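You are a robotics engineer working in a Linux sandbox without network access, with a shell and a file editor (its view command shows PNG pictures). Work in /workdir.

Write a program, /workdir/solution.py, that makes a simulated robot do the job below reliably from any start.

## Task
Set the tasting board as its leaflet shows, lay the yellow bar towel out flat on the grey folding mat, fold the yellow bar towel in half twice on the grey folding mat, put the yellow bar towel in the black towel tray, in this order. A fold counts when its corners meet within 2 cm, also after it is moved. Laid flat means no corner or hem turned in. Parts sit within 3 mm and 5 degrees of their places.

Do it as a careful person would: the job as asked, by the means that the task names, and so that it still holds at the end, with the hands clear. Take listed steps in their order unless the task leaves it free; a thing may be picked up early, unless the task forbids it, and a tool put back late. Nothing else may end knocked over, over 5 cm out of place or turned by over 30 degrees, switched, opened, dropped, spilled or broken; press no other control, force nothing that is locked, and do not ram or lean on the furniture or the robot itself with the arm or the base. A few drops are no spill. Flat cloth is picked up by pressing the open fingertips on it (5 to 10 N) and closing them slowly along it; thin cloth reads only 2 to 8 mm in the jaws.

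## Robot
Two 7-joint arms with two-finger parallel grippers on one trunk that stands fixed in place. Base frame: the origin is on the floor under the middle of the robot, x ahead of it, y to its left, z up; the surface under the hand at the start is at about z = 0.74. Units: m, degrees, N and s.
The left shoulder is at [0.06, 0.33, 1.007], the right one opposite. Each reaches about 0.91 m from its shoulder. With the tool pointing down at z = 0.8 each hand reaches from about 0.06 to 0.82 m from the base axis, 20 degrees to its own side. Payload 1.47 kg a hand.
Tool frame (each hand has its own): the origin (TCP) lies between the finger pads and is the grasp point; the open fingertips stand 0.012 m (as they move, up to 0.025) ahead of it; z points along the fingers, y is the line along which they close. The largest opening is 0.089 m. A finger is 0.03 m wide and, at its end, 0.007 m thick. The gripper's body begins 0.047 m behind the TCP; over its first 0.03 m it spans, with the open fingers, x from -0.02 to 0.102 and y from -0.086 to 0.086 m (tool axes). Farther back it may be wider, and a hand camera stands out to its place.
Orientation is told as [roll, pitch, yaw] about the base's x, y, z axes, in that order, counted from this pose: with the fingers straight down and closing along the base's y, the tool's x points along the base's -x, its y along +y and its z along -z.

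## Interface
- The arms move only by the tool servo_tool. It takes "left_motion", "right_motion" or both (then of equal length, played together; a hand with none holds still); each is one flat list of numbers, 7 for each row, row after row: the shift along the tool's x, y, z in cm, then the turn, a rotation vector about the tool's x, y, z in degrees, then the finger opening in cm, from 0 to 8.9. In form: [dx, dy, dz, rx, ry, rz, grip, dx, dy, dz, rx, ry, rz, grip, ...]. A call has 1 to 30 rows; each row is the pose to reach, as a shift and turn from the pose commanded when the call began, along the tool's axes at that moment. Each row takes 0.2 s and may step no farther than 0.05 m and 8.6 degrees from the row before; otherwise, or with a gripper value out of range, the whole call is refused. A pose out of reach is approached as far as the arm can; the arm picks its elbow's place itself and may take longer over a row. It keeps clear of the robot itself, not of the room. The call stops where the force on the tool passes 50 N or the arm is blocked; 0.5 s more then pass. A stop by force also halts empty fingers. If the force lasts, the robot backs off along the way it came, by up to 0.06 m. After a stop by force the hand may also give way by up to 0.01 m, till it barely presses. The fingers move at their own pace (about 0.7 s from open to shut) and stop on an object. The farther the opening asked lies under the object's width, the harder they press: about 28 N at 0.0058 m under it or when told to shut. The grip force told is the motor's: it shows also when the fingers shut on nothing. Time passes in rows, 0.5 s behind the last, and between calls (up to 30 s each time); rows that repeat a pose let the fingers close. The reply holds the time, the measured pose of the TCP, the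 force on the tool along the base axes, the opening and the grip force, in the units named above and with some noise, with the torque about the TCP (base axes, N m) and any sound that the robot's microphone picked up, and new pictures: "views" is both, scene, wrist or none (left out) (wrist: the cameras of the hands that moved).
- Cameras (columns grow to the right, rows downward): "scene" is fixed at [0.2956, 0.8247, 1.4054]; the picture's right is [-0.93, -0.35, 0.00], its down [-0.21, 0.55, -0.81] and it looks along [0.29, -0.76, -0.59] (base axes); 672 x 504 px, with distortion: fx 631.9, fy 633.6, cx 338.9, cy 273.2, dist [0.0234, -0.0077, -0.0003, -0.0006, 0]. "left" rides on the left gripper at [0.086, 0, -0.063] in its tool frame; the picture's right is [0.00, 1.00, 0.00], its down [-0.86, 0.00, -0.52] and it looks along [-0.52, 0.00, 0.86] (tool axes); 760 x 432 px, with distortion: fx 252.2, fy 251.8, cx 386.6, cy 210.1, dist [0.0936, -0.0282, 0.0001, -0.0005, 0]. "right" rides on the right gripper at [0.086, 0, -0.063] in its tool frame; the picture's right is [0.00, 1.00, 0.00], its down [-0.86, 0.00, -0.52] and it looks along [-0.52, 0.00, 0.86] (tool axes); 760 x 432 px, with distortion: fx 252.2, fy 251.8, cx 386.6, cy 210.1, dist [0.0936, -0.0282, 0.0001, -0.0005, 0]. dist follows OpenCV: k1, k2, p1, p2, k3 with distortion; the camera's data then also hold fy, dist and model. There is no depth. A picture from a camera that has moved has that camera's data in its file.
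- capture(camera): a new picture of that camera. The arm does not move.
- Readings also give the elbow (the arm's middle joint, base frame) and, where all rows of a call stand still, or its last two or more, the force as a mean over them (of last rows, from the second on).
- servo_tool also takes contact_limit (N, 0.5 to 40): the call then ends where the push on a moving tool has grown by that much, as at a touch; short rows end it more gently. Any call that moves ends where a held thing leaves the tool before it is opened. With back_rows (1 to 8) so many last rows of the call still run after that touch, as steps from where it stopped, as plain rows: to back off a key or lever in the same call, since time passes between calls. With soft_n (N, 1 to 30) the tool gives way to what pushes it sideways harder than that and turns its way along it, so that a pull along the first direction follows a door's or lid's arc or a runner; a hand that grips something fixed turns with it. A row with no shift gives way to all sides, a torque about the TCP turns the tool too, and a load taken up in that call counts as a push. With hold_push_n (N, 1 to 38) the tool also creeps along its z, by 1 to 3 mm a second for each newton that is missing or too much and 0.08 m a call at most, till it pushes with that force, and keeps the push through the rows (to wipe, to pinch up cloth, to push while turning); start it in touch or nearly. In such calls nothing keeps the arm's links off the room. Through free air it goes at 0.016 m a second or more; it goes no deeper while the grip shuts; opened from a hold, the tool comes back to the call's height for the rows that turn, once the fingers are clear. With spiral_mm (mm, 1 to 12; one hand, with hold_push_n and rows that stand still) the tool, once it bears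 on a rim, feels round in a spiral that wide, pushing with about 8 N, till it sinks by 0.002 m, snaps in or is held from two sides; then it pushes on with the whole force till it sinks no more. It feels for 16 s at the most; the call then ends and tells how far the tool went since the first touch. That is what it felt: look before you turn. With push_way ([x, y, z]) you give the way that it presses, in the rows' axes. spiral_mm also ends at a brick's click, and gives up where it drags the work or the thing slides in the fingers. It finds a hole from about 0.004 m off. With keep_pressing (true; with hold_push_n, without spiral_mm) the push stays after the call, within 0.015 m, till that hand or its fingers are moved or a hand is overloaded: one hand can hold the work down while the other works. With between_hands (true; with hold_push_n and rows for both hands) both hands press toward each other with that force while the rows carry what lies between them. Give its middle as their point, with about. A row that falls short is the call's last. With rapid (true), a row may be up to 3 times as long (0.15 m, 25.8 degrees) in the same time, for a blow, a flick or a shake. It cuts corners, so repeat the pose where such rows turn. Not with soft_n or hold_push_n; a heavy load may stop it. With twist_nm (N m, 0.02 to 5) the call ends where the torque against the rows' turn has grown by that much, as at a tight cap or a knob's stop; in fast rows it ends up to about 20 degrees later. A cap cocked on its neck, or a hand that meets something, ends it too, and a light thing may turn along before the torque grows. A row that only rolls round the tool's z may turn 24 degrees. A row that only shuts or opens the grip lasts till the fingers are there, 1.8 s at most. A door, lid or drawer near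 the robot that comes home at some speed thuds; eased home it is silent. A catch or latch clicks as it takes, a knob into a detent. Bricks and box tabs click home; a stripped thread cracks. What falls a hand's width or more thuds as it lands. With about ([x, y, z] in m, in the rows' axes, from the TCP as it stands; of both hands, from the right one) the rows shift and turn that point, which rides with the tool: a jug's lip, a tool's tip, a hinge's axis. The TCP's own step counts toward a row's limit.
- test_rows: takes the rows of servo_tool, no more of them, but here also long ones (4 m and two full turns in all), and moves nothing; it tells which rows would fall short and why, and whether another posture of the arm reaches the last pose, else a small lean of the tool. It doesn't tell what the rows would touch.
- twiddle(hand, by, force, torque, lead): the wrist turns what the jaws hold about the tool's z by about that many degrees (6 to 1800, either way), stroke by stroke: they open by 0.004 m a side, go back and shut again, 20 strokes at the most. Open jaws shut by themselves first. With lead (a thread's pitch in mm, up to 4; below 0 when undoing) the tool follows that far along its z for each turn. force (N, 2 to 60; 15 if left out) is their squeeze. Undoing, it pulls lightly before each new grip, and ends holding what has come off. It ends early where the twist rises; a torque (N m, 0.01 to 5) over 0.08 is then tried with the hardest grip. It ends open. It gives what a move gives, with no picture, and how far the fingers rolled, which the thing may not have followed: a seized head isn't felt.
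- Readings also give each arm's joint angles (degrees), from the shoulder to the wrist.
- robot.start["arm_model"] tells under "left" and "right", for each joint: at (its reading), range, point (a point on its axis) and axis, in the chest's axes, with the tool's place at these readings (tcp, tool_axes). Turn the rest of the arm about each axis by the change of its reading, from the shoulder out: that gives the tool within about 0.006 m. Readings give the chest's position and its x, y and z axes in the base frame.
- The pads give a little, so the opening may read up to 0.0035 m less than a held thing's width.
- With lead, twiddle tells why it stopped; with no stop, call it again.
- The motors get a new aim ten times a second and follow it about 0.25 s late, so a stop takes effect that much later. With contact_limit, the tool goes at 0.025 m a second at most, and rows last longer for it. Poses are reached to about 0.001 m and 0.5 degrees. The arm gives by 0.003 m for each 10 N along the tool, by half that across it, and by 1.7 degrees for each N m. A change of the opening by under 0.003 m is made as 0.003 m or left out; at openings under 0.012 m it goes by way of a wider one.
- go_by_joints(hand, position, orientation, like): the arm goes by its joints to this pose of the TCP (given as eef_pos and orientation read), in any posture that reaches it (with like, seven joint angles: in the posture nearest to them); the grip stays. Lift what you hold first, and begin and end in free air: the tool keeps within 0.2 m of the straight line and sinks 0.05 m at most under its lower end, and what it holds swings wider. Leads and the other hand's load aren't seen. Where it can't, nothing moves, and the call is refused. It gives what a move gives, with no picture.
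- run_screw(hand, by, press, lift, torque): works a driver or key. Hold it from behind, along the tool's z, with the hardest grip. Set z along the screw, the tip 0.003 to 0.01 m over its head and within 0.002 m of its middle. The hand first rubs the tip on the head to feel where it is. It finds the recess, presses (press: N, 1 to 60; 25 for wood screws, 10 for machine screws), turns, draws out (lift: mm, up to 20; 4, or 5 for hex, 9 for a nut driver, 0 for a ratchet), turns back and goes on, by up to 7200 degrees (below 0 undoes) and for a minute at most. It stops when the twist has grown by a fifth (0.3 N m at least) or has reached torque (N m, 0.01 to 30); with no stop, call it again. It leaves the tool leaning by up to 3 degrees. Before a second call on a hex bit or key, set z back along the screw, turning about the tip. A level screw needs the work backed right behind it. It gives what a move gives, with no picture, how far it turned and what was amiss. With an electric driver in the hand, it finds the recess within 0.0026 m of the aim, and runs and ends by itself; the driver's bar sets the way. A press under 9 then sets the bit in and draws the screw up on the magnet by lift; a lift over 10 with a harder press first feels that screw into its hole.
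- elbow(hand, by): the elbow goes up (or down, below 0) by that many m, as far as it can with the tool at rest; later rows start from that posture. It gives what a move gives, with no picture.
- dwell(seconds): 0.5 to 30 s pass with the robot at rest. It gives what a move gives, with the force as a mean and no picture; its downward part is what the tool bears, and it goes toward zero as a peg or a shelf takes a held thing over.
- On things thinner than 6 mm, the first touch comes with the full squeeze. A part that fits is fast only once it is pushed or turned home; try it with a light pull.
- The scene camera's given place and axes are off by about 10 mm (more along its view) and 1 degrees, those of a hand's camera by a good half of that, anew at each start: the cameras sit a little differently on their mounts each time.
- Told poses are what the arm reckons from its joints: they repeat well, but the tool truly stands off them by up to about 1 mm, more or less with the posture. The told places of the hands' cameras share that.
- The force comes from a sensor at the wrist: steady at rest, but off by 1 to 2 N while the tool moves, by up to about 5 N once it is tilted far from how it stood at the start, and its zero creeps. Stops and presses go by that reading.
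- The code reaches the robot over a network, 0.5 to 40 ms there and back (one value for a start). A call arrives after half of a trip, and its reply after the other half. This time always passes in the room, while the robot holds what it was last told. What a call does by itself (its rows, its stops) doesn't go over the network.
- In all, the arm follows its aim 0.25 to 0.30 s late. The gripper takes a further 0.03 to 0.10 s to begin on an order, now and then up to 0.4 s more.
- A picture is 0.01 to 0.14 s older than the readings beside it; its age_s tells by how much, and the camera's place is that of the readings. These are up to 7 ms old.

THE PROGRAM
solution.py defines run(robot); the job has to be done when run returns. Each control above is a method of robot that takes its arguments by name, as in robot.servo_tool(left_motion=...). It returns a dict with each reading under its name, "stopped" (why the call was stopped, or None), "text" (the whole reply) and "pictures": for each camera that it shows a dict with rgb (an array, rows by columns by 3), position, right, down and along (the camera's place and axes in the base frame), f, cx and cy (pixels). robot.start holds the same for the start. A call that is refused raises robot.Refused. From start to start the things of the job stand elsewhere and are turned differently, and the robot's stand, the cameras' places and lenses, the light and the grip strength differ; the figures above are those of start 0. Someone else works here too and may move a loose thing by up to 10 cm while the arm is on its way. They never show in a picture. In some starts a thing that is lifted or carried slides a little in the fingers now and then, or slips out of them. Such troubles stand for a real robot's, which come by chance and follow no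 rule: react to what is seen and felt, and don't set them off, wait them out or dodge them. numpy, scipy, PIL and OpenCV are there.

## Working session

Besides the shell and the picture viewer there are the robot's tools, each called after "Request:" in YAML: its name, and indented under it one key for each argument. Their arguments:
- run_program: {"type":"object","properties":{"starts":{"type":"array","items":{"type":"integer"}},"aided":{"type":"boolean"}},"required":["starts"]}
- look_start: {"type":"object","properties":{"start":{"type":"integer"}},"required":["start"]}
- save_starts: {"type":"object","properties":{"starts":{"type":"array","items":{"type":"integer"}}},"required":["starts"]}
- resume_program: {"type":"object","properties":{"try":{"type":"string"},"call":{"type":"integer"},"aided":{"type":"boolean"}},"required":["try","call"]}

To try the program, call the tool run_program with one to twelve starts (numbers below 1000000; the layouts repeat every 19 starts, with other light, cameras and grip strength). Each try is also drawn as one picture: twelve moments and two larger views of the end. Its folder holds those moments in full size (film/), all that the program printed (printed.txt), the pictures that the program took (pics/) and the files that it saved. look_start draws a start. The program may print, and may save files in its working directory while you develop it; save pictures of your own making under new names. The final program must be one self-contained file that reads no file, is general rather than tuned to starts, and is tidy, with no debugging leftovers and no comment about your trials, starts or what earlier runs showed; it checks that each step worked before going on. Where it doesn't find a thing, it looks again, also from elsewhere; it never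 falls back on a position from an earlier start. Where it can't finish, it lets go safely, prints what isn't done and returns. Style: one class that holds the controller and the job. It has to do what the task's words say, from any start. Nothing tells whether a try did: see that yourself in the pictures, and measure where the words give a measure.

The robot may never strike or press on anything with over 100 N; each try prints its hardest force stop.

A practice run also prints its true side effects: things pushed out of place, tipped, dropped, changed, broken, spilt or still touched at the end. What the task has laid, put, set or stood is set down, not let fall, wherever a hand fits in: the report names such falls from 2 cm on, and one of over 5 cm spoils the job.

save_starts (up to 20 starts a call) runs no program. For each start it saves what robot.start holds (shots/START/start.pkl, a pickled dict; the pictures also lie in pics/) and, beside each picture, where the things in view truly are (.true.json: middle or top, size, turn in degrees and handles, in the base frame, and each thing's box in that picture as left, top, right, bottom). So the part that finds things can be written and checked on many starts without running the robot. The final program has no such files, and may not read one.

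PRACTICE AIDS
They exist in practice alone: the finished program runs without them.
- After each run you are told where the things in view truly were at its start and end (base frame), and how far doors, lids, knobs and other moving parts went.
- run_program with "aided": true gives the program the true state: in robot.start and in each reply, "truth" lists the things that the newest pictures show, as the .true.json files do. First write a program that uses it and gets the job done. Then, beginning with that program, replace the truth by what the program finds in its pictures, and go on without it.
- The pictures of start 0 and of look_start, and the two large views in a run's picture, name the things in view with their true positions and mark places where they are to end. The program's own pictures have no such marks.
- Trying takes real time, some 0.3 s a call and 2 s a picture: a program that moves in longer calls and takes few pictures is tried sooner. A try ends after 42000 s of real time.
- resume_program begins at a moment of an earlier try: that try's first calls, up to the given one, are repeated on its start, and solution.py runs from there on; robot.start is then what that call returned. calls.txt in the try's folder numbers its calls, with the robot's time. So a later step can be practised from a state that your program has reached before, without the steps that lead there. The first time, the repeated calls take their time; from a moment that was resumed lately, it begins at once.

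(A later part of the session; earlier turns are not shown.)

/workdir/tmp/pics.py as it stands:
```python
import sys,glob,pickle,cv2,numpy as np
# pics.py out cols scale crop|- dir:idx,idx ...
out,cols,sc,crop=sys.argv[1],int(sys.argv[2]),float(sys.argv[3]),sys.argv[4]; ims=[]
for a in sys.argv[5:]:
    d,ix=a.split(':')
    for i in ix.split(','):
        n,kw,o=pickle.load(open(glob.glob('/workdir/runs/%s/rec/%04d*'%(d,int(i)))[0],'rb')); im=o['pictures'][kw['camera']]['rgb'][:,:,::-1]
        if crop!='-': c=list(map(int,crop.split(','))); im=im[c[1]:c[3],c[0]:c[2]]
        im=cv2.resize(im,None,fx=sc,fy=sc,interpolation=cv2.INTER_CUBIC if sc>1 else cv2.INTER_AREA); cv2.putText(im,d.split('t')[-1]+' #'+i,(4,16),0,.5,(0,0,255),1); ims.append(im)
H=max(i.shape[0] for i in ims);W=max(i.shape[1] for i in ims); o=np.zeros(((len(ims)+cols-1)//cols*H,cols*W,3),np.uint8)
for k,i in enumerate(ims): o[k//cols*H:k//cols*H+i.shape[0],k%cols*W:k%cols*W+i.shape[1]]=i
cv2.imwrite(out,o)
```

Request:
resume_program:
  try: "091_start386"
  call: 163
  aided: true

```text
start 386: the program ran to its end; ended at 431 s after 31 calls; force stops 0; side effects: none; picture: runs/110_start386/film.png
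truly, at the start (base frame, m): tasting board middle [0.515, 0.138, 0.752], turned -86.0 degrees; orange tasting cup middle [0.405, 0.16, 0.766], turned 90.0 degrees; orange name sign middle [0.317, 0.201, 0.78], turned 88.0 degrees; green tasting cup middle [0.399, 0.271, 0.766], turned 36.0 degrees; green name sign middle [0.315, 0.119, 0.78], turned -28.0 degrees; purple tasting cup middle [0.337, 0.366, 0.766], turned 32.0 degrees; purple name sign middle [0.382, 0.072, 0.78], turned 135.0 degrees; cocoa shaker middle [0.328, 0.055, 0.769], turned 174.0 degrees; yellow bar towel middle [0.711, -0.095, 0.744], its own corners [[0.67, 0.093, 0.741], [0.736, -0.049, 0.743], [0.727, -0.177, 0.743], [0.666, 0.026, 0.742]], 44% lying open; grey folding mat top [0.47, -0.2, 0.74], turned 90.0 degrees; black towel tray inside top [0.72, 0.255, 0.744], turned 90.0 degrees; black towel tray middle [0.72, 0.255, 0.752], turned -90.0 degrees
truly, at the end (base frame, m): tasting board middle [0.515, 0.138, 0.752], turned -86.0 degrees; orange tasting cup middle [0.405, 0.16, 0.766], turned 90.0 degrees; orange name sign middle [0.317, 0.201, 0.78], turned 88.0 degrees; green tasting cup middle [0.399, 0.271, 0.766], turned 36.0 degrees; green name sign middle [0.315, 0.119, 0.78], turned -28.0 degrees; purple tasting cup middle [0.337, 0.366, 0.766], turned 32.0 degrees; purple name sign middle [0.382, 0.072, 0.78], turned 135.0 degrees; cocoa shaker middle [0.328, 0.055, 0.769], turned 174.0 degrees; yellow bar towel middle [0.722, 0.257, 0.748], its own corners [[0.653, 0.167, 0.749], [0.655, 0.168, 0.745], [0.67, 0.154, 0.752], [0.668, 0.152, 0.751]], 28% lying open; grey folding mat top [0.47, -0.2, 0.74], turned 90.0 degrees; black towel tray inside top [0.72, 0.263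, 0.744], turned 90.0 degrees; black towel tray middle [0.72, 0.263, 0.752], turned -90.0 degrees; orange t-shirt middle [0.46, -0.605, 0.749], its own corners (two of the hem, then the upper outer ends) [[0.488, -0.589, 0.748], [0.566, -0.511, 0.755], [0.54, -0.829, 0.741], [0.561, -0.538, 0.748]], the middle of its top edge [0.584, -0.574, 0.742], 46% lying open
```

```bash
cd /workdir; d=$(ls -d runs/1* | tail -1); cut -c1-170 $d/log.txt;  python tmp/pics.py tmp/a.png 4 .62 100,0,660,432 $(basename $d):$(ls $d/rec | grep capture | cut -c1-4 | head -8| paste -sd,)
```

```text
#2 look right [[497,-110,745],[496,-112,741],[490,-117,743],[494,-116,741]] top 767 open 0.27 d 4 4 7 8 10 4
#4 look right [[497,-110,745],[496,-112,741],[490,-117,743],[494,-116,741]] top 767 open 0.27 d 4 4 7 8 10 4
  t367 flank 4.277
  t377 scoop [ 443.918 -317.008] -85.962 0.762 4.8
  t388 towed 76.597 4.1
#15 look right [[613,-196,747],[616,-195,741],[623,-200,744],[619,-200,742]] top 762 open 0.26 d 6 4 8 9 11 5
  t398 in tray [-106.289 -493.501] [  59.372 -263.695]
#17 look left [[613,-196,747],[616,-195,741],[623,-200,744],[619,-200,742]] top 762 open 0.26 d 6 4 8 9 11 5
#19 look left [[613,-196,747],[616,-195,741],[623,-200,744],[619,-200,742]] top 762 open 0.26 d 6 4 8 9 11 5
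  t405 flank 1.387
  t415 scoop [715.595 -20.728] 79.695 1.262 5.2
  t424 towed 89.339 4.8
#30 look left [[653,167,749],[655,168,745],[670,154,752],[668,152,751]] top 764 open 0.28 d 4 3 21 21 21 21
  t431 in tray [ -71.831 -111.431] [ 80.757 108.448]
#31 end [662 160 745] [[-9,7,4],[-7,8,0],[8,-6,7],[6,-8,6]] max 21 w 88.8 88.4
```

View /workdir/tmp/a.png

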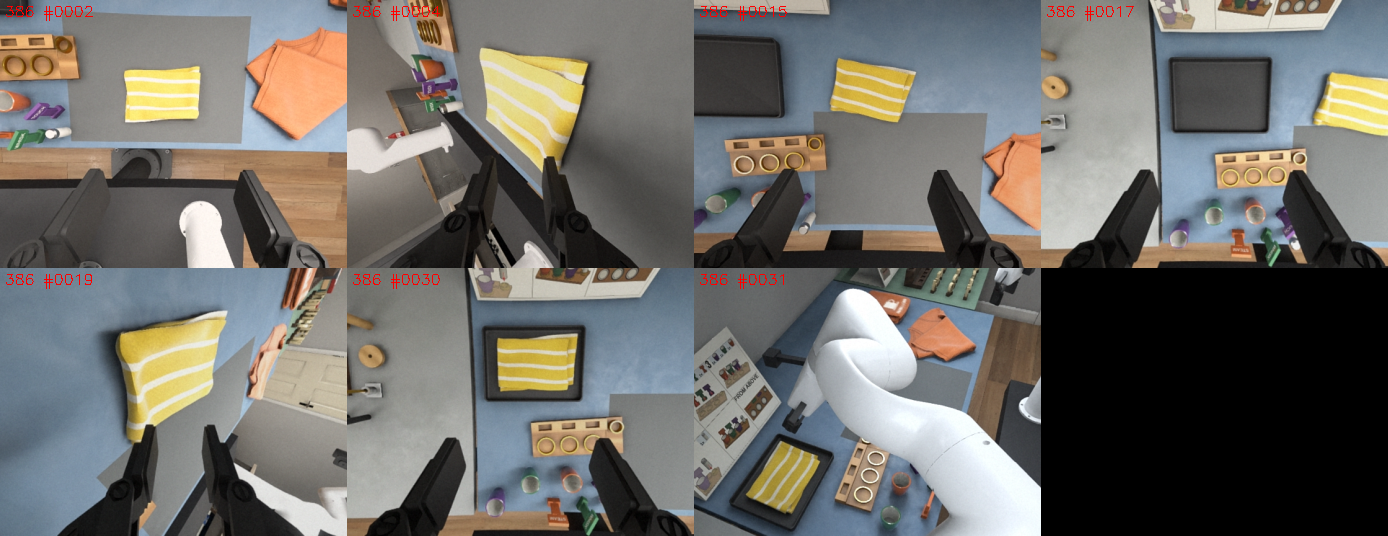

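```bash
cd /workdir && wc -l src/*.py && cat src/00_head.py src/10_things.py src/20_arms.py
```

```text
  151 src/00_head.py
  117 src/10_things.py
  128 src/20_arms.py
  256 src/30_see.py
  345 src/40_board.py
  167 src/50_cloth.py
  323 src/60_towel.py
  233 src/70_fold.py
   12 src/90_run.py
 1732 total
"""Set the tasting board, then lay out, fold and stow the bar towel."""
import itertools

import cv2
import numpy as np
from numpy.linalg import norm
from scipy import ndimage
from scipy.spatial.transform import Rotation

LEFT, RIGHT = 'left', 'right'
HANDS = (LEFT, RIGHT)
SIDE = {LEFT: 1, RIGHT: -1}
SHOULDER = {hand: np.array([0.06, 0.33 * SIDE[hand]]) for hand in HANDS}
TABLE = 0.74
OPEN = 0.089
REACH = 0.705   # How far from its shoulder a hand works on the table.
PLAY = 0.017    # How much wider than a part the fingers open to pass it.


Mishap = RuntimeError


def vec(*values):
    return np.array(values, float)


def unit(heading):
    return vec(np.cos(np.radians(heading)), np.sin(np.radians(heading)))


def heading(v):
    return float(np.degrees(np.arctan2(v[1], v[0])))


def wrap(angle, period=360):
    return (angle + period / 2) % period - period / 2


def diagonal(corner):
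    """The heading from a corner of the towel into the cloth."""
    return corner['long'] + wrap(corner['short'] - corner['long']) / 2


def ramp(x, zero, one):
    return np.clip((x - zero) / (one - zero), 0, 1)


def frame(xy, yaw=0.0, z=TABLE):
    """4 x 4 pose of an upright thing."""
    pose = np.eye(4)
    pose[:3, :3] = Rotation.from_euler('z', yaw, degrees=True).as_matrix()
    pose[:3, 3] = xy[0], xy[1], z
    return pose


def carry(pose, points):
    return np.asarray(points) @ pose[:3, :3].T + pose[:3, 3]


def circle(radius, z, x=0.0, y=0.0):
    turn = np.linspace(0, 2 * np.pi, 33)
    return np.stack([x + radius * np.cos(turn), y + radius * np.sin(turn), np.full(33, z)], 1)


def rectangle(half_x, half_y, z, x=0.0, y=0.0):
    return np.array([(x + i * half_x, y + j * half_y, z)
                     for i, j in ((1, 1), (-1, 1), (-1, -1), (1, -1), (1, 1))])


def block(half_x, half_y, foot, top, x=0.0, y=0.0):
    return np.vstack([rectangle(half_x, half_y, z, x, y)[:4] for z in (foot, top)])


def lathe(*profile, every=1):
    return np.vstack([circle(radius, z)[:-1:every] for radius, z in profile])


def aim(xy, z, yaw, lean=(0, 0)):
    """A hand's pose: place, turn about the vertical, and the way (degrees) that the fingers lean."""
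    return vec(xy[0], xy[1], z, yaw, *lean)


def matrix(pose):
    turn = Rotation.from_rotvec([pose[5], -pose[4], 0], degrees=True) * Rotation.from_euler('z', pose[3], degrees=True)
    tool = np.eye(4)
    tool[:3, :3], tool[:3, 3] = turn.as_matrix() * (-1, 1, -1), pose[:3]
    return tool


def unmatrix(tool, near):
    """The hand's pose for a 4 x 4 tool pose, with the yaw nearest to the given one."""
    lean = unit(heading(tool[:2, 2])) * np.degrees(np.arccos(np.clip(-tool[2, 2], -1, 1)))
    upright = Rotation.from_rotvec([-lean[1], lean[0], 0], degrees=True).apply(-tool[:3, 0])
    return aim(tool[:2, 3], tool[2, 3], near + wrap(heading(upright) - near), lean)


REST = {hand: aim((0.3, 0.45 * SIDE[hand]), 1.05, 200 * SIDE[hand]) for hand in HANDS}


def easy_yaw(hand, xy):
    """The middle of the wrist's range over this place; it turns 170 degrees to either side."""
    return heading(vec(*xy[:2]) - SHOULDER[hand]) + 180 * SIDE[hand]


def tip_length(width):
    return float(np.interp(width, *FINGERTIP))


def beside(corner, along, across, up):
    """A point by its distances from a corner of the towel: along the long edge, across, and over the table."""
    return vec(*corner['tip'] + along * unit(corner['long']) + across * unit(corner['short']), TABLE + up)


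def tipped(point, yaw, lean, width=0):
    """The hand's pose that has the middle between its fingertips at a point."""
    return aim(point, point[2], yaw, lean) - (*matrix(aim((0, 0), 0, yaw, lean))[:3, 2] * tip_length(width), 0, 0, 0)


def clasping(hand, point, inward, fold):
    """The hand's pose that holds cloth by its faces, given the ways from the hem inward and to the folded edge.

    The fingers come in aslant from the side of the fold.
    """
    cos, sin = unit(35)
    x, z = -cos * fold - sin * inward, cos * inward - sin * fold
    tool = np.eye(4)
    tool[:3] = np.c_[x, np.cross(z, x), z, point - z * tip_length(0)]
    return unmatrix(tool, easy_yaw(hand, point))


def hanging(corner, along, up, swing):
    """The right hand's pose that holds the hems over the place of an open corner, swung by some degrees toward the cloth.

    As long as the cloth hangs, its middle is under the fingers.
    """
    cos, sin = unit(swing)
    across = np.interp(up, (0.04, 0.12), (CLASP[1], BREADTH / 4))
    return clasping(RIGHT, beside(corner, along, across, up), vec(*sin * unit(corner['long']), -cos),
                    vec(*unit(corner['short']), 0))


def towing(hand, point, way, lean, width=0):
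    """The hand's pose that holds a crease which leads along a heading. The fingers lean back toward the cloth."""
    return tipped(point, way + 90 * SIDE[hand], -lean * unit(way), width)


def opposite(corner):
    """The other corner at the same end of the folded towel."""
    return {'tip': beside(corner, 0, BREADTH / 2, 0)[:2], 'long': corner['long'], 'short': corner['short'] + 180}


def spots(colour, weight, points):
    """A clue to a thing: this colour is seen at these points of it (or not, with a weight below 0)."""
    return colour, weight, np.array(list(points), float)


def grid(xs, ys, *zs):
    return itertools.product(xs, ys, zs)


def border(half_x, half_y, z):
    """Points along the sides of a rectangle."""
    shares = np.linspace(-0.9, 0.9, 15)
    return [*grid((-half_x, half_x), shares * half_y, z), *grid(shares * half_x, (-half_y, half_y), z)]


# How far the fingertips stand ahead of the tool's origin, by opening.
FINGERTIP = (0, 0.02, 0.03, 0.04, 0.05, 0.07, OPEN), (0.0245, 0.0255, 0.0254, 0.0246, 0.0233, 0.019, 0.0125)
# Hue, its spread, and the least saturation.
HUES = {'orange': (14, 8, 0.38), 'green': (133, 33, 0.2), 'purple': (277, 24, 0.25), 'wood': (38, 16, 0.2)}
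PARTS_AREA = (0.12, 0.84), (-0.30, 0.64)

MAT = {
    'solids': [], 'lines': [rectangle(0.17, 0.245, 0)], 'step': 0.01, 'turns': range(-45, 46, 3),
    'area': ((0.1, 0.8), (-0.65, 0.35)), 'cell': 0.005,
    'clues': [spots('blue', -1, border(0.162, 0.237, 0)), spots('blue', 1, border(0.178, 0.253, 0))]}
TRAY = {
    'solids': [], 'lines': [rectangle(0.1, 0.135, 0.025)], 'step': 0.01, 'turns': range(-90, 90, 4),
    'area': ((0.3, 1.0), (-0.1, 0.7)), 'cell': 0.005,
    'clues': [spots('dark', 0.5, border(0.088, 0.123, 0.012)), spots('blue', -1, border(0.092, 0.127, 0.02)),
              spots('blue', 0.7, border(0.112, 0.147, 0.012))]}

# The board's x runs toward the shaker's end and its y toward the signs' slots.
COLUMNS = {'orange': -0.0885, 'green': -0.0225, 'purple': 0.0435}
CUP_ROW, SIGN_ROW, SHAKER_SEAT = -0.0188, 0.0362, (0.1055, 0.0273)
BOARD = {
    'solids': [], 'step': 0.005, 'turns': range(0, 180, 5), 'area': PARTS_AREA, 'cell': 0.0025,
    'lines': [line for x in COLUMNS.values() for line in (
        circle(0.022, 0.019, x, CUP_ROW), circle(0.0256, 0.019, x, CUP_ROW),
        rectangle(0.0187, 0.0089, 0.019, x, SIGN_ROW))]
    + [circle(0.0143, 0.024, *SHAKER_SEAT), circle(0.0183, 0.024, *SHAKER_SEAT),
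       rectangle(0.105, 0.016, 0.019, -0.0225, 0.0365),
       np.c_[[-0.1275, -0.1275, 0.1275, 0.1275], [0.02, -0.0525, -0.0525, 0.0525], [0.011] * 4]],
    'clues': [spots('wood', 1, grid(np.arange(-0.12, 0.121, 0.01), np.arange(-0.045, 0.046, 0.01), 0.015)),
              spots('wood', -0.7, grid(np.arange(-0.12, 0.121, 0.01), (-0.065, 0.065), 0.015)),
              spots('wood', -0.3, grid((-0.14, 0.14), np.arange(-0.045, 0.046, 0.01), 0.015))]}
# A part's origin is the middle of its foot. hold: how high on it the fingertips come.
# floor: the height of its seat over the table; rim: the seat's depth.
# clues find it standing, body in any pose. waists: heights at which it is taken
# when it lies, with its width there; depth: how far the fingertips then pass its axis.
SIGN = {
    'solids': [block(0.0178, 0.0079, 0, 0.016), block(0.0118, 0.0038, 0.016, 0.054),
               block(0.0248, 0.0039, 0.054, 0.08)],
    'lines': [rectangle(0.0248, 0.0039, 0.08), rectangle(0.0178, 0.0079, 0.016)],
    'step': 0.0025, 'turns': range(0, 180, 10), 'area': PARTS_AREA, 'cell': 0.0025,
    'height': 0.08, 'width': 0.008, 'hold': 0.057, 'floor': 0.009, 'rim': 0.01,
    'waists': [(0.067, 0.0496), (0.035, 0.0236), (0.008, 0.0356)], 'depth': 0.007,
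    'clues': [spots('own', 0.35, grid(np.arange(-0.02, 0.021, 0.005), [0], 0.076)),
              spots('own', 0.35, grid(np.arange(-0.02, 0.021, 0.005), [0], 0.058)),
              spots('own', 0.3, grid((-0.008, 0, 0.008), [0], 0.034)),
              spots('own', -0.3, grid((-0.023, 0.023), [0], 0.034)),
              spots('own', -0.3, grid((-0.01, 0, 0.01), (-0.014, 0.014), 0.058))],
    'body': [spots('own', 0.4, grid((-0.021, -0.007, 0.007, 0.021), [0], 0.058, 0.076)),
             spots('own', 0.25, grid((-0.008, 0.008), [0], 0.022, 0.034, 0.046)),
             spots('own', 0.35, block(0.014, 0.004, 0.004, 0.012)),
             spots('own', -0.3, grid((-0.02, 0.02), [0], 0.025, 0.035, 0.045)),
             spots('own', -0.15, grid((-0.012, 0.012), [0], -0.007, 0.086)),
             spots('own', -0.15, grid((-0.03, 0.03), [0], 0.008, 0.067)),
             spots('own', -0.2, grid((-0.008, 0.008), (-0.014, 0.014), 0.03, 0.07))]}
CUP = {
    'solids': [lathe((0.0197, 0), (0.0197, 0.009)), lathe((0.0197, 0.009), (0.0252, 0.02), (0.026, 0.052))],
    'lines': [circle(0.0231, 0.052)], 'step': 0.003, 'turns': [0], 'area': PARTS_AREA, 'cell': 0.0025,
    'height': 0.052, 'width': 0.052, 'hold': 0.037, 'floor': 0.012, 'rim': 0.007,
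    'waists': [(0.032, 0.05), (0.015, 0.047)], 'depth': 0.016,
    'clues': [spots('own', 0.7, circle(0.0245, 0.052)), spots('own', 0.3, circle(0.021, 0.025)),
              spots('white', 0.3, circle(0.016, 0.052)), spots('own', -0.6, circle(0.012, 0.052))],
    'body': [spots('own', 0.9, lathe((0.017, 0.003), (0.021, 0.018), (0.022, 0.034), (0.0245, 0.049), every=4)),
             spots('own', -0.6, lathe((0.012, -0.006), (0.026, 0), (0.03, 0.025), (0.031, 0.054), every=4)),
             spots('white', 0.15, lathe((0.013, 0.05), every=4)), spots('own', -0.15, lathe((0.013, 0.056), every=4))]}
SHAKER = {
    'solids': [lathe((0.0127, 0), (0.0132, 0.054), (0.0102, 0.058))],
    'lines': [circle(0.0102, 0.058)], 'step': 0.003, 'turns': [0], 'area': PARTS_AREA, 'cell': 0.0025,
    'height': 0.058, 'width': 0.026, 'hold': 0.034, 'floor': 0.012, 'rim': 0.012,
    'waists': [(0.034, 0.026), (0.015, 0.026)], 'depth': 0.012,
    'clues': [spots('white', 0.3, circle(0.005, 0.058)), spots('white', 0.3, circle(0.005, 0.02)),
              spots('edge', 0.6, circle(0.0105, 0.058)), spots('edge', -0.4, circle(0.003, 0.058)),
              spots('white', -0.2, circle(0.022, 0.058))],
    'body': [spots('pale', 1, lathe((0.009, 0.004), (0.009, 0.022), (0.009, 0.04), every=4)),
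             spots('pale', -0.8, lathe((0.009, -0.006), (0.02, 0.004), (0.02, 0.022), (0.02, 0.04), every=4)),
             spots('pale', -0.2, lathe((0.011, 0.051), every=4)),
             spots('edge', 0.3, lathe((0.011, 0.051), (0.009, 0.058), every=4))]}
# The leaflet's order of work: name -> shape, colour and place on the board.
PARTS = {**{f'{colour} sign': (SIGN, colour, (x, SIGN_ROW)) for colour, x in COLUMNS.items()},
         **{f'{colour} cup': (CUP, colour, (x, CUP_ROW)) for colour, x in COLUMNS.items()},
         'shaker': (SHAKER, 'white', SHAKER_SEAT)}



# The towel's stripes run along its long side.
LENGTH, BREADTH, PITCH = 0.41, 0.27, 0.0394
FOLD_X = 0.36           # How far ahead the first fold comes to lie, so that both hands can work at its ends.
TRAIL = 0.107           # The folded towel follows its crease like a trailer of this length.
CLASP = 0.034, 0.055    # Where the folded towel is held by its faces: how far from the hems and from the fold.
TOWEL_AREA, CELL = ((0.1, 1.0), (-0.7, 0.6)), 0.002
# What lies around a corner of the towel: a map, its mean that counts as wrong and as right, and the lines
# whose greatest mean counts: from, to, and how far across the stripes, all from the end of the outermost stripe.
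CORNER = [('stripe', 0.4, 0.9, 0.004, 0.03, [0]),
          ('stripe', 0.2, 0.7, 0.03, 0.06, [-0.003, 0.003]),
          ('stripe', 0.3, 0.8, 0.007, 0.045, [PITCH - 0.002, PITCH + 0.002]),
          ('stripe', -0.8, 0.6, 0.01, 0.03, 2 * PITCH + vec(-0.005, 0, 0.005)),
          ('stripe', 0.5, 0.1, 0, 0.05, PITCH / 2 + vec(-0.004, 0.004)),
          ('stripe', 0.6, 0.15, 0.002, 0.04, [-0.011]),
          ('stripe', 0.6, 0.1, -0.009, -0.003, [0]),
          ('stripe', 0.6, 0.2, -0.02, -0.008, [PITCH]),
          ('stripe', 0.8, 0.45, 0.005, 0.05, np.arange(-0.052, -0.025, 0.004)),
          ('cloth', 0.4, 0.8, 0.004, 0.05, [-0.009]),
          ('cloth', -0.5, 0.8, 0.055, 0.085, [0]),
          ('cloth', 0.6, 0.9, 0.01, 0.07, [0.06])]
class Job:
    """The arms' controller, the eyes and the steps of the job. A step that fails raises RuntimeError."""

    def __init__(self, robot):
        self.robot = robot
        self.reading = robot.start
        self.grip = {hand: self.width(hand) for hand in HANDS}
        self.told = {hand: unmatrix(self.tool(hand), self.wrist_yaw(hand)) for hand in HANDS}
        self.mount = {hand: np.zeros(6) for hand in HANDS}
        self.dice = np.random.default_rng(0)
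        self.board = self.mat = self.tray = None
        self.parts = {}
        self.held = None
        self.laid_corners = []

    # ------------------------------------------------------------------ arms

    def tool(self, hand):
        tool = np.eye(4)
        turn = Rotation.from_euler('xyz', self.reading[hand + '_orientation'], degrees=True)
        tool[:3, :3], tool[:3, 3] = turn.as_matrix() * (-1, 1, -1), self.reading[hand + '_eef_pos']
        return tool

    def wrist_yaw(self, hand):
        """Roughly the hand's yaw, counted through whole turns as the last joint stands."""
        return easy_yaw(hand, self.reading[hand + '_eef_pos']) + SIDE[hand] * self.reading[hand + '_joint angles'][6]

    def pose(self, hand):
        return unmatrix(self.tool(hand), self.told[hand][3])

    def shifted(self, hand, xy=(0, 0), up=0.0):
        return self.told[hand] + (*xy, up, 0, 0, 0)

    def width(self, hand):
        return self.reading[hand + '_width']

    @staticmethod
    def rows(origin, steps):
        """The controller's rows for (pose, opening) steps."""
        rows = []
        for pose, width in steps:
            step = np.linalg.inv(matrix(origin)) @ matrix(pose)
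            turn = Rotation.from_matrix(step[:3, :3]).as_rotvec(degrees=True)
            rows += [*step[:3, 3] * 100, *turn, np.clip(width * 100, 0, 8.9)]
        return [float(number) for number in rows]

    def play(self, steps, **options):
        """Run each hand's steps, all hands together. Returns whether they ran to their end."""
        for first in range(0, min(map(len, steps.values())), 30):
            batch = {hand: steps[hand][first:first + 30] for hand in steps}
            motions = {hand + '_motion': self.rows(self.told[hand], batch[hand]) for hand in steps}
            self.reading = self.robot.servo_tool(**motions, **options)
            ended = self.reading['stopped'] or 'out of reach' in self.reading['text']
            for hand in steps:
                goal, self.grip[hand] = batch[hand][-1]
                self.told[hand][3] = min((pose for pose, _ in batch[hand][::-1]),
                                         key=lambda pose: norm(matrix(pose) - self.tool(hand)))[3]
                error = self.pose(hand) - goal
                self.told[hand] = goal + error * (1 if ended or options or norm(error[:3]) > 0.003 else 0.3)
            if ended:
                return False
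        return True

    def steps(self, ways, pace=0.04, rest=0, ease=True):
        """Even steps from where the hands are through their waypoints, which they pass together."""
        knots = {hand: np.array([self.told[hand], *way]) for hand, way in ways.items()}
        legs = np.diff(list(knots.values()), axis=1)
        cost = np.maximum(norm(legs[..., :3], axis=2) / pace, norm(legs[..., 3:], axis=2) / 7.5).max(0) + 1e-6
        marks = np.r_[0, np.cumsum(cost)]
        speed = np.ones(int(np.ceil(marks[-1])))
        if ease and len(speed) > 1:
            speed = np.r_[0.25, 0.6, speed[2:], 0.75, 0.45, 0.15]
        times = np.r_[np.cumsum(speed) / speed.sum(), np.ones(rest)] * marks[-1]
        return {hand: [(pose, self.grip[hand]) for pose in np.stack([np.interp(times, marks, k) for k in way.T], 1)]
                for hand, way in knots.items()}

    def move(self, ways, pace=0.04, rest=0, grip=None):
        if grip is not None:
            self.grip.update(dict.fromkeys(ways, grip))
        return self.play(self.steps(ways, pace, rest))

    def go(self, hand, *way, **options):
        return self.move({hand: way or [self.told[hand]]}, **options)

    def feel(self, hand, pose, force, pace=0.004):
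        """Go toward a pose until something is touched. Returns whether it was."""
        self.play(self.steps({hand: [pose]}, pace, ease=False), contact_limit=force)
        return bool(self.reading['stopped'])

    def reaches(self, hand, *way):
        """Whether the hand can follow this way from where it is."""
        steps = self.steps({hand: way}, ease=False)[hand]
        steps = steps[::-1][::len(steps) // 30 + 1][::-1]
        reply = self.robot.test_rows(**{hand + '_motion': self.rows(self.told[hand], steps)})
        return 'would fall short' not in reply['text']

    def travel(self, goals, clear=0.93, grip=None):
        """Rise to a height that is clear of everything, cross over, and come down on the goals."""
        def high(hand, pose):
            far = norm(pose[:2] - SHOULDER[hand]) > 0.66
            return pose if pose[2] >= clear else aim(pose, clear, pose[3], pose[4:] * far)

        if self.move({hand: [high(hand, self.told[hand]), high(hand, goal), goal] for hand, goal in goals.items()},
                     rest=1, grip=grip):
            return True
        if self.reading['stopped']:
            return False
        for hand, goal in goals.items():
            if norm(self.pose(hand) - goal) > 8 or norm(self.pose(hand)[:3] - goal[:3]) > 0.02:
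                self.untangle(hand, goal[3])
                self.go(hand, high(hand, goal), goal, rest=1)
        return all(norm(self.pose(hand)[:3] - goal[:3]) < 0.005 for hand, goal in goals.items())

    def untangle(self, hand, yaw):
        """Draw a hand that has fallen short toward its shoulder, and give its arm an easy posture."""
        way = heading(self.told[hand][:2] - SHOULDER[hand])
        xy = SHOULDER[hand] + 0.42 * unit(way)
        near = 0.8 * self.told[hand][:2] + 0.2 * xy
        self.go(hand, aim(near, max(self.told[hand][2], 0.9), self.told[hand][3]), aim(xy, 1.02, self.told[hand][3]))
        yaw = easy_yaw(hand, xy) + np.clip(yaw - easy_yaw(hand, xy), -150, 150)
        if self.pose(hand)[2] > 0.95:
            like = -way * SIDE[hand], -17, 0, 120, 0, 75, (yaw - easy_yaw(hand, xy)) * SIDE[hand]
            try:
                self.reading = self.robot.go_by_joints(hand=hand, position=[*map(float, xy), 1.02],
                                                       orientation=[0, 0, float(wrap(yaw))], like=list(map(float, like)))
            except self.robot.Refused:
                return
            self.told[hand] = unmatrix(self.tool(hand), self.wrist_yaw(hand))
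```

```bash
cd /workdir && cat src/70_fold.py src/90_run.py
```

```text
    # ------------------------------------------------------------------ folding and stowing

    def fold_lengthwise(self, chart):
        """Lift the towel's long middle line at both ends, and draw the hanging halves down together."""
        def station(hand, back, up):
            return aim((FOLD_X + 0.01 + back, self.towel_place()[1] + SIDE[hand] * gap / 2), 0.766 + up, 90 * SIDE[hand])

        corners = self.quad(chart)
        ends = {LEFT: corners[:2], RIGHT: corners[2:]}
        middles = {hand: (one['tip'] + other['tip']) / 2 for hand, (one, other) in ends.items()}
        way = heading(middles[LEFT] - middles[RIGHT])

        def spots():
            return {hand: (middles[hand] - 0.022 * SIDE[hand] * unit(way), way - 90 + 90 * SIDE[hand]) for hand in HANDS}

        self.hover(spots(), OPEN)
        for hand in HANDS:
            close = self.see_close(hand)
            middles[hand] = np.mean([self.end(close, corner, BREADTH / 2) for corner in ends[hand]], 0)
        self.note('middles', middles)
        if self.gather(spots(), 0.05, 6) < 0.0016:
            self.release(dict.fromkeys(HANDS))
            raise Mishap('the middle of the towel is missed')
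        gap = norm(self.told[LEFT][:2] - self.told[RIGHT][:2])
        self.sweep({hand: [self.shifted(hand, up=0.12), station(hand, 0.22, 0.146)] for hand in HANDS}, pace=0.02, rest=3)
        slope = (0.21, 0.136), (0.11, 0.09), (0.025, 0.03), (0, 0.005)
        self.sweep({hand: [station(hand, *knot) for knot in slope] for hand in HANDS}, pace=0.02, rest=1)
        self.release(dict.fromkeys(HANDS), 0.03)

    def squared(self, chart, corner, reach=None):
        """A corner of the folded towel, made exact from its edges. With reach, so much of the fold gives its heading."""
        fold = self.edge(chart, beside(corner, 0.05, 0, 0)[:2], corner['short'])
        turn = 0
        if reach:
            turn = wrap(heading(self.edge(chart, beside(corner, reach, 0, 0)[:2], corner['short']) - fold) - corner['long'])
        long, short = corner['long'] + turn, corner['long'] + turn + 90 * np.sign(wrap(corner['short'] - corner['long']))
        hem = self.edge(chart, beside(corner, 0, 0.06, 0)[:2], long)
        return {'tip': fold + (hem - fold) @ unit(long) * unit(long), 'long': long, 'short': short}

    def lift_end(self, corner):
        """Pinch the fold near a corner with the left hand, and raise it so that the hems hang down beside the fingers.

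        One fingertip pins the cloth, and the other sweeps the fold up to it. Returns the corner as it was found.
        """
        def fingers(width, up):
            return tipped(beside(corner, 0.017, 0.022 - width / 2, 0.0075 + up), yaw, -30 * unit(corner['long']), width)

        span = 0.034
        easy = easy_yaw(LEFT, corner['tip'])
        yaw = easy + wrap(corner['long'] + 180 - easy)
        for _ in range(3):
            if not self.travel({**REST, LEFT: fingers(span, 0.08)}, grip=span):
                raise Mishap('a hand does not reach the towel')
            corner = self.squared(self.see_close(LEFT, 0.004), corner)
            self.go(LEFT, fingers(span, 0.025))
            self.feel(LEFT, fingers(span, -0.02), 2)
            up = self.told[LEFT][2] - fingers(span, 0)[2]
            widths = span, span, *np.linspace(span, 0.013, 5), 0, 0, 0
            self.play({LEFT: [(fingers(width, up), width) for width in widths]}, hold_push_n=6)
            self.go(LEFT, self.shifted(LEFT, up=0.008), rest=1)
            self.note('lifter', up * 1000, self.width(LEFT) * 1000)
            if self.width(LEFT) > 0.0013:
                self.go(LEFT, *(tipped(beside(corner, *point), yaw, -lean * unit(corner['long']))
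                                for *point, lean in ((0.04, 0.045, 0.06, 30), (0.055, 0.06, 0.155, 40))), pace=0.012, rest=2)
                return corner
            self.play({LEFT: [(fingers(width, up), width) for width in widths[:1:-1]]})
            self.go(LEFT, self.shifted(LEFT, up=0.06), pace=0.02)
        raise Mishap('the fold of the towel is missed')

    def take_end(self, corner):
        """Take an end of the halved towel by its faces with the right hand, while the left one holds it up."""
        def fingers(depth, up):
            return clasping(RIGHT, beside(corner, 0.025, 0.06, up) + depth * inward, inward, vec(0, 0, 1))

        corner = self.lift_end(corner)
        inward = vec(*unit(corner['long'] + wrap(corner['short'] - corner['long']) / 3), 0)
        self.travel({RIGHT: fingers(-0.04, 0.165)}, grip=0.06)
        self.reading = self.robot.elbow(hand=RIGHT, by=0.3)
        self.go(RIGHT, fingers(-0.04, 0.125), rest=2)
        self.go(RIGHT, fingers(0.018, 0.125), pace=0.012, rest=2)
        self.look(RIGHT)
        widths = 0.05, 0.04, 0.035, 0.03, 0.026, 0.023, 0.02, 0.02
        comb = np.linspace((0.018, 0.125), (0.015, 0.095), len(widths))
        self.play({RIGHT: [(fingers(*point), width) for point, width in zip(comb, widths)]})
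        self.work_fingers({RIGHT: None}, (0.02, 0.013, 0, 0, 0))
        self.note('clasp', self.width(RIGHT) * 1000)
        if not self.holds(RIGHT):
            raise Mishap('the hems of the towel are missed')
        self.work_fingers({LEFT: None}, (0, 0.013, 0.025, 0.03))
        back = unit(corner['long'])
        self.go(LEFT, self.shifted(LEFT, 0.02 * back, 0.025), self.shifted(LEFT, 0.09 * back, 0.1), pace=0.02)
        self.travel({LEFT: REST[LEFT]})
        self.reading = self.robot.elbow(hand=LEFT, by=0.3)
        return opposite(corner)

    def lay_end(self, corner):
        """Draw the hanging hems down till the folded corner lies at its place, and stroke them over flat."""
        slope = (0.176, 0.18, -15), (0.116, 0.13, -15), (0.066, 0.08, 7.5), (0.022, 0.04, 30)
        self.sweep({RIGHT: [hanging(corner, CLASP[0] + along, up, swing) for along, up, swing in slope]},
                   pace=0.015, rest=2)
        down = hanging(corner, CLASP[0] - 0.002, 0.02, 30)
        if not self.sweep({RIGHT: [down]}, pace=0.008, rest=2):
            raise Mishap('the towel has slipped out')
        out, way = vec(*-unit(corner['long']), 0), matrix(down)[:3, 1]
        way *= np.sign(way @ out)
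        stroke = (0, 0), (0.013, 0.01), (0.02, 0.02), (0.02, 0.03), (0.02, 0.04), (0.02, 0.05)
        self.play({RIGHT: [(down + (*out * shift - way * width / 2, 0, 0, 0), width) for width, shift in stroke]})
        self.go(RIGHT, self.shifted(RIGHT, 0.02 * out[:2], 0.08), pace=0.015)
        self.go(RIGHT, self.shifted(RIGHT, up=0.1))
        self.untangle(RIGHT, -180)

    def fold_across(self, chart):
        """Take the right end of the halved towel, draw the left one clear of the board, and lay them together."""
        _, goal, _, corner = self.quad(chart)
        corner = self.take_end(self.squared(chart, corner, 0.3))
        draw = max(goal['tip'][1] - min(self.board_end() - 0.14, self.mat[1, 3] + 0.08), 0.03)
        way = (0.05, 0.12, 30), (0.02, 0.16, 15), (0.155 - draw, 0.19, 15)
        if not self.sweep({RIGHT: [hanging(corner, *knot) for knot in way]}, pace=0.015, rest=2):
            raise Mishap('the towel has slipped out')
        near = goal['tip'] - draw * unit(corner['long'])
        self.travel({LEFT: aim(near + (-0.1, 0), 0.93, 180, (25, 0))}, grip=OPEN)
        close = self.see_close(LEFT, 0.008)
        goal = {**goal, 'tip': self.tip(close, near, diagonal(goal), 0.07)}
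        hem = [self.edge(close, beside(goal, 0, across, 0)[:2], goal['long']) for across in (0.02, 0.11)]
        short = heading(hem[1] - hem[0])
        self.note('goal', goal['tip'] * 1000, short)
        goal = {'tip': beside(goal, -0.005, 0.002, 0)[:2], 'long': short + 90, 'short': short}
        self.travel({LEFT: REST[LEFT]})
        self.lay_end(goal)

    def scoop(self, hand, crease, way):
        """Slide one slanted finger under the folded towel's last crease, and shut the other on top of it."""
        def fingers(width, depth, up):
            pose = towing(hand, vec(*crease - depth * unit(way), TABLE + up), way, 50, width)
            return pose + (*vec(*-cos * unit(way), sin) * (width / 2 + 0.007), 0, 0, 0)

        span, (cos, sin) = 0.035, unit(50)
        if not self.travel({**REST, hand: fingers(span, -0.02, 0.07)}, grip=span):
            raise Mishap('a hand does not reach the towel')
        close = self.see_close(hand, 0.012)
        side = way - 90 * SIDE[hand]
        flank = crease - 0.06 * unit(way) + BREADTH / 4 * unit(side)
        self.note('flank', (self.edge(close, flank, side + 180) - flank) @ unit(side) * 1000)
        crease = self.edge(close, crease, way + 180)
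        self.go(hand, fingers(span, -0.015, 0.012))
        self.feel(hand, fingers(span, -0.015, -0.015), 2)
        up = self.told[hand][2] - fingers(span, 0, 0)[2] + 0.001
        self.go(hand, fingers(span, -0.015, up), fingers(span, 0.032, up), pace=0.005, rest=1)
        self.play({hand: [(fingers(width, 0.032, up), width) for width in (*np.linspace(span, 0.013, 6), 0, 0, 0)]})
        self.go(hand, self.shifted(hand, up=0.004), rest=1)
        self.note('scoop', crease * 1000, way, up * 1000, self.width(hand) * 1000)
        if self.width(hand) < 0.003:
            self.play({hand: [(fingers(width, 0.032, up), width) for width in (0.013, 0.024, span, span)]})
            self.go(hand, fingers(span, -0.01, 0.02), fingers(span, -0.02, 0.07), pace=0.01)
            raise Mishap('not all layers of the towel are caught')

    def tow(self, hand, way, knots):
        """Draw the folded towel by its crease through (x, y, height, lean) knots. Returns its heading at the end.

        It stays flat, since its halves would slide apart if they hung. The hand turns as the towel trails it.
        """
        tool = matrix(self.told[hand])
        tip = tool[:3, 3] + tool[:3, 2] * tip_length(0)
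        knots = np.array([(*tip[:2], tip[2] - TABLE, 50), *knots])
        marks = np.r_[0, np.cumsum(norm(np.diff(knots[:, :3], axis=0), axis=1))]
        tail, poses = tip[:2] - TRAIL * unit(way), []
        for mark in np.linspace(0, marks[-1], int(marks[-1] / 0.005) + 2)[1:]:
            *xy, up, lean = (np.interp(mark, marks, values) for values in knots.T)
            way += wrap(heading(xy - tail) - way)
            tail = xy - TRAIL * unit(way)
            poses.append(towing(hand, vec(*xy, TABLE + up), way, lean))
        self.sweep({hand: poses}, pace=0.012, rest=2)
        self.note('towed', way, self.width(hand) * 1000)
        self.work_fingers({hand: way}, (0, 0.013, 0.022, 0.022))
        self.go(hand, self.shifted(hand, up=0.08), pace=0.015)
        return way

    def in_tray(self, chart):
        inside = carry(np.linalg.inv(self.tray), np.c_[chart['rim'], np.zeros(len(chart['rim']))])[:, :2]
        self.note('in tray', inside.min(0) * 1000, inside.max(0) * 1000)
        return (abs(inside) < (0.1, 0.135)).all()

    def stow(self, chart):
        """Draw the folded towel round behind the board with the right hand, and into the tray with the left."""
        def lane(along):
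            return self.tray[:2, 3] + along * unit(90 + wrap(heading(self.tray[:2, 1]) - 90, 180))

        way = -90
        for _ in range(5):
            middle, size, turn = cv2.minAreaRect(chart['rim'].astype(np.float32))
            way += wrap(turn + 90 * (size[1] > size[0]) - way, 180)
            crease = middle + max(size) / 2 * unit(way)
            hand = LEFT if way > 55 else RIGHT
            if hand == LEFT:
                self.see_tray([self.look_down(LEFT, self.tray[:2, 3])])
                knots = [(*lane(along), up, lean) for along, up, lean in (
                    (-0.22, 0.014, 45), (-0.165, 0.046, 45), (-0.11, 0.046, 45), (-0.05, 0.03, 40), (0.07, 0.03, 20),
                    (0.09, 0.02, 15)) if lane(along)[1] > crease[1]]
            else:
                x, y = min(lane(-0.27)[0], 0.7), min(lane(-0.27)[1], self.board_end() - 0.05)
                low = min(crease[1] + 0.02, y - 0.26)
                knots = [(0.55 * crease[0] + 0.45 * x, low - 0.01, 0.015, 10), (x + 0.01, low + 0.06, 0.015, 0),
                         (x, y, 0.015, -15)][np.digitize(way, (-45, 15)):]
            try:
                self.scoop(hand, crease, way)
                way = self.tow(hand, way, knots)
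                crease = self.told[hand][:2]
            except Mishap as error:
                self.note('mishap', error)
            chart = self.see_towel(crease - 0.08 * unit(way), 0.012)
            if self.in_tray(chart):
                return
        raise RuntimeError('the towel is not in the tray')

    def prepare(self):
        self.make_room()
        for shift in (0, 0.1, -0.1):
            if self.see_tray([self.look_down(LEFT, self.mat[:2, 3] + (0.25, 0.45 + shift))]):
                break
        self.calibrate_right()

    def do_towel(self):
        chart = self.lay_out()
        self.fold_lengthwise(chart)
        chart = self.see_towel(vec(FOLD_X + 0.07, self.towel_place()[1]), 0.006)
        self.note('FOLD1', self.misfit(chart, BREADTH / 2, LENGTH) * 1000)
        self.fold_across(chart)
        chart = self.see_towel(vec(FOLD_X + 0.07, self.mat[1, 3] - 0.05), 0.01)
        self.note('FOLD2', self.misfit(chart, BREADTH / 2, LENGTH / 2) * 1000)
        self.stow(chart)
        self.travel(REST)

    def run(self):
        try:
            self.travel({RIGHT: REST[RIGHT]})
            self.set_board()
            self.prepare()
            self.do_towel()
        except RuntimeError as error:
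            print('Not done:', error)


def run(robot):
    Job(robot).run()
```

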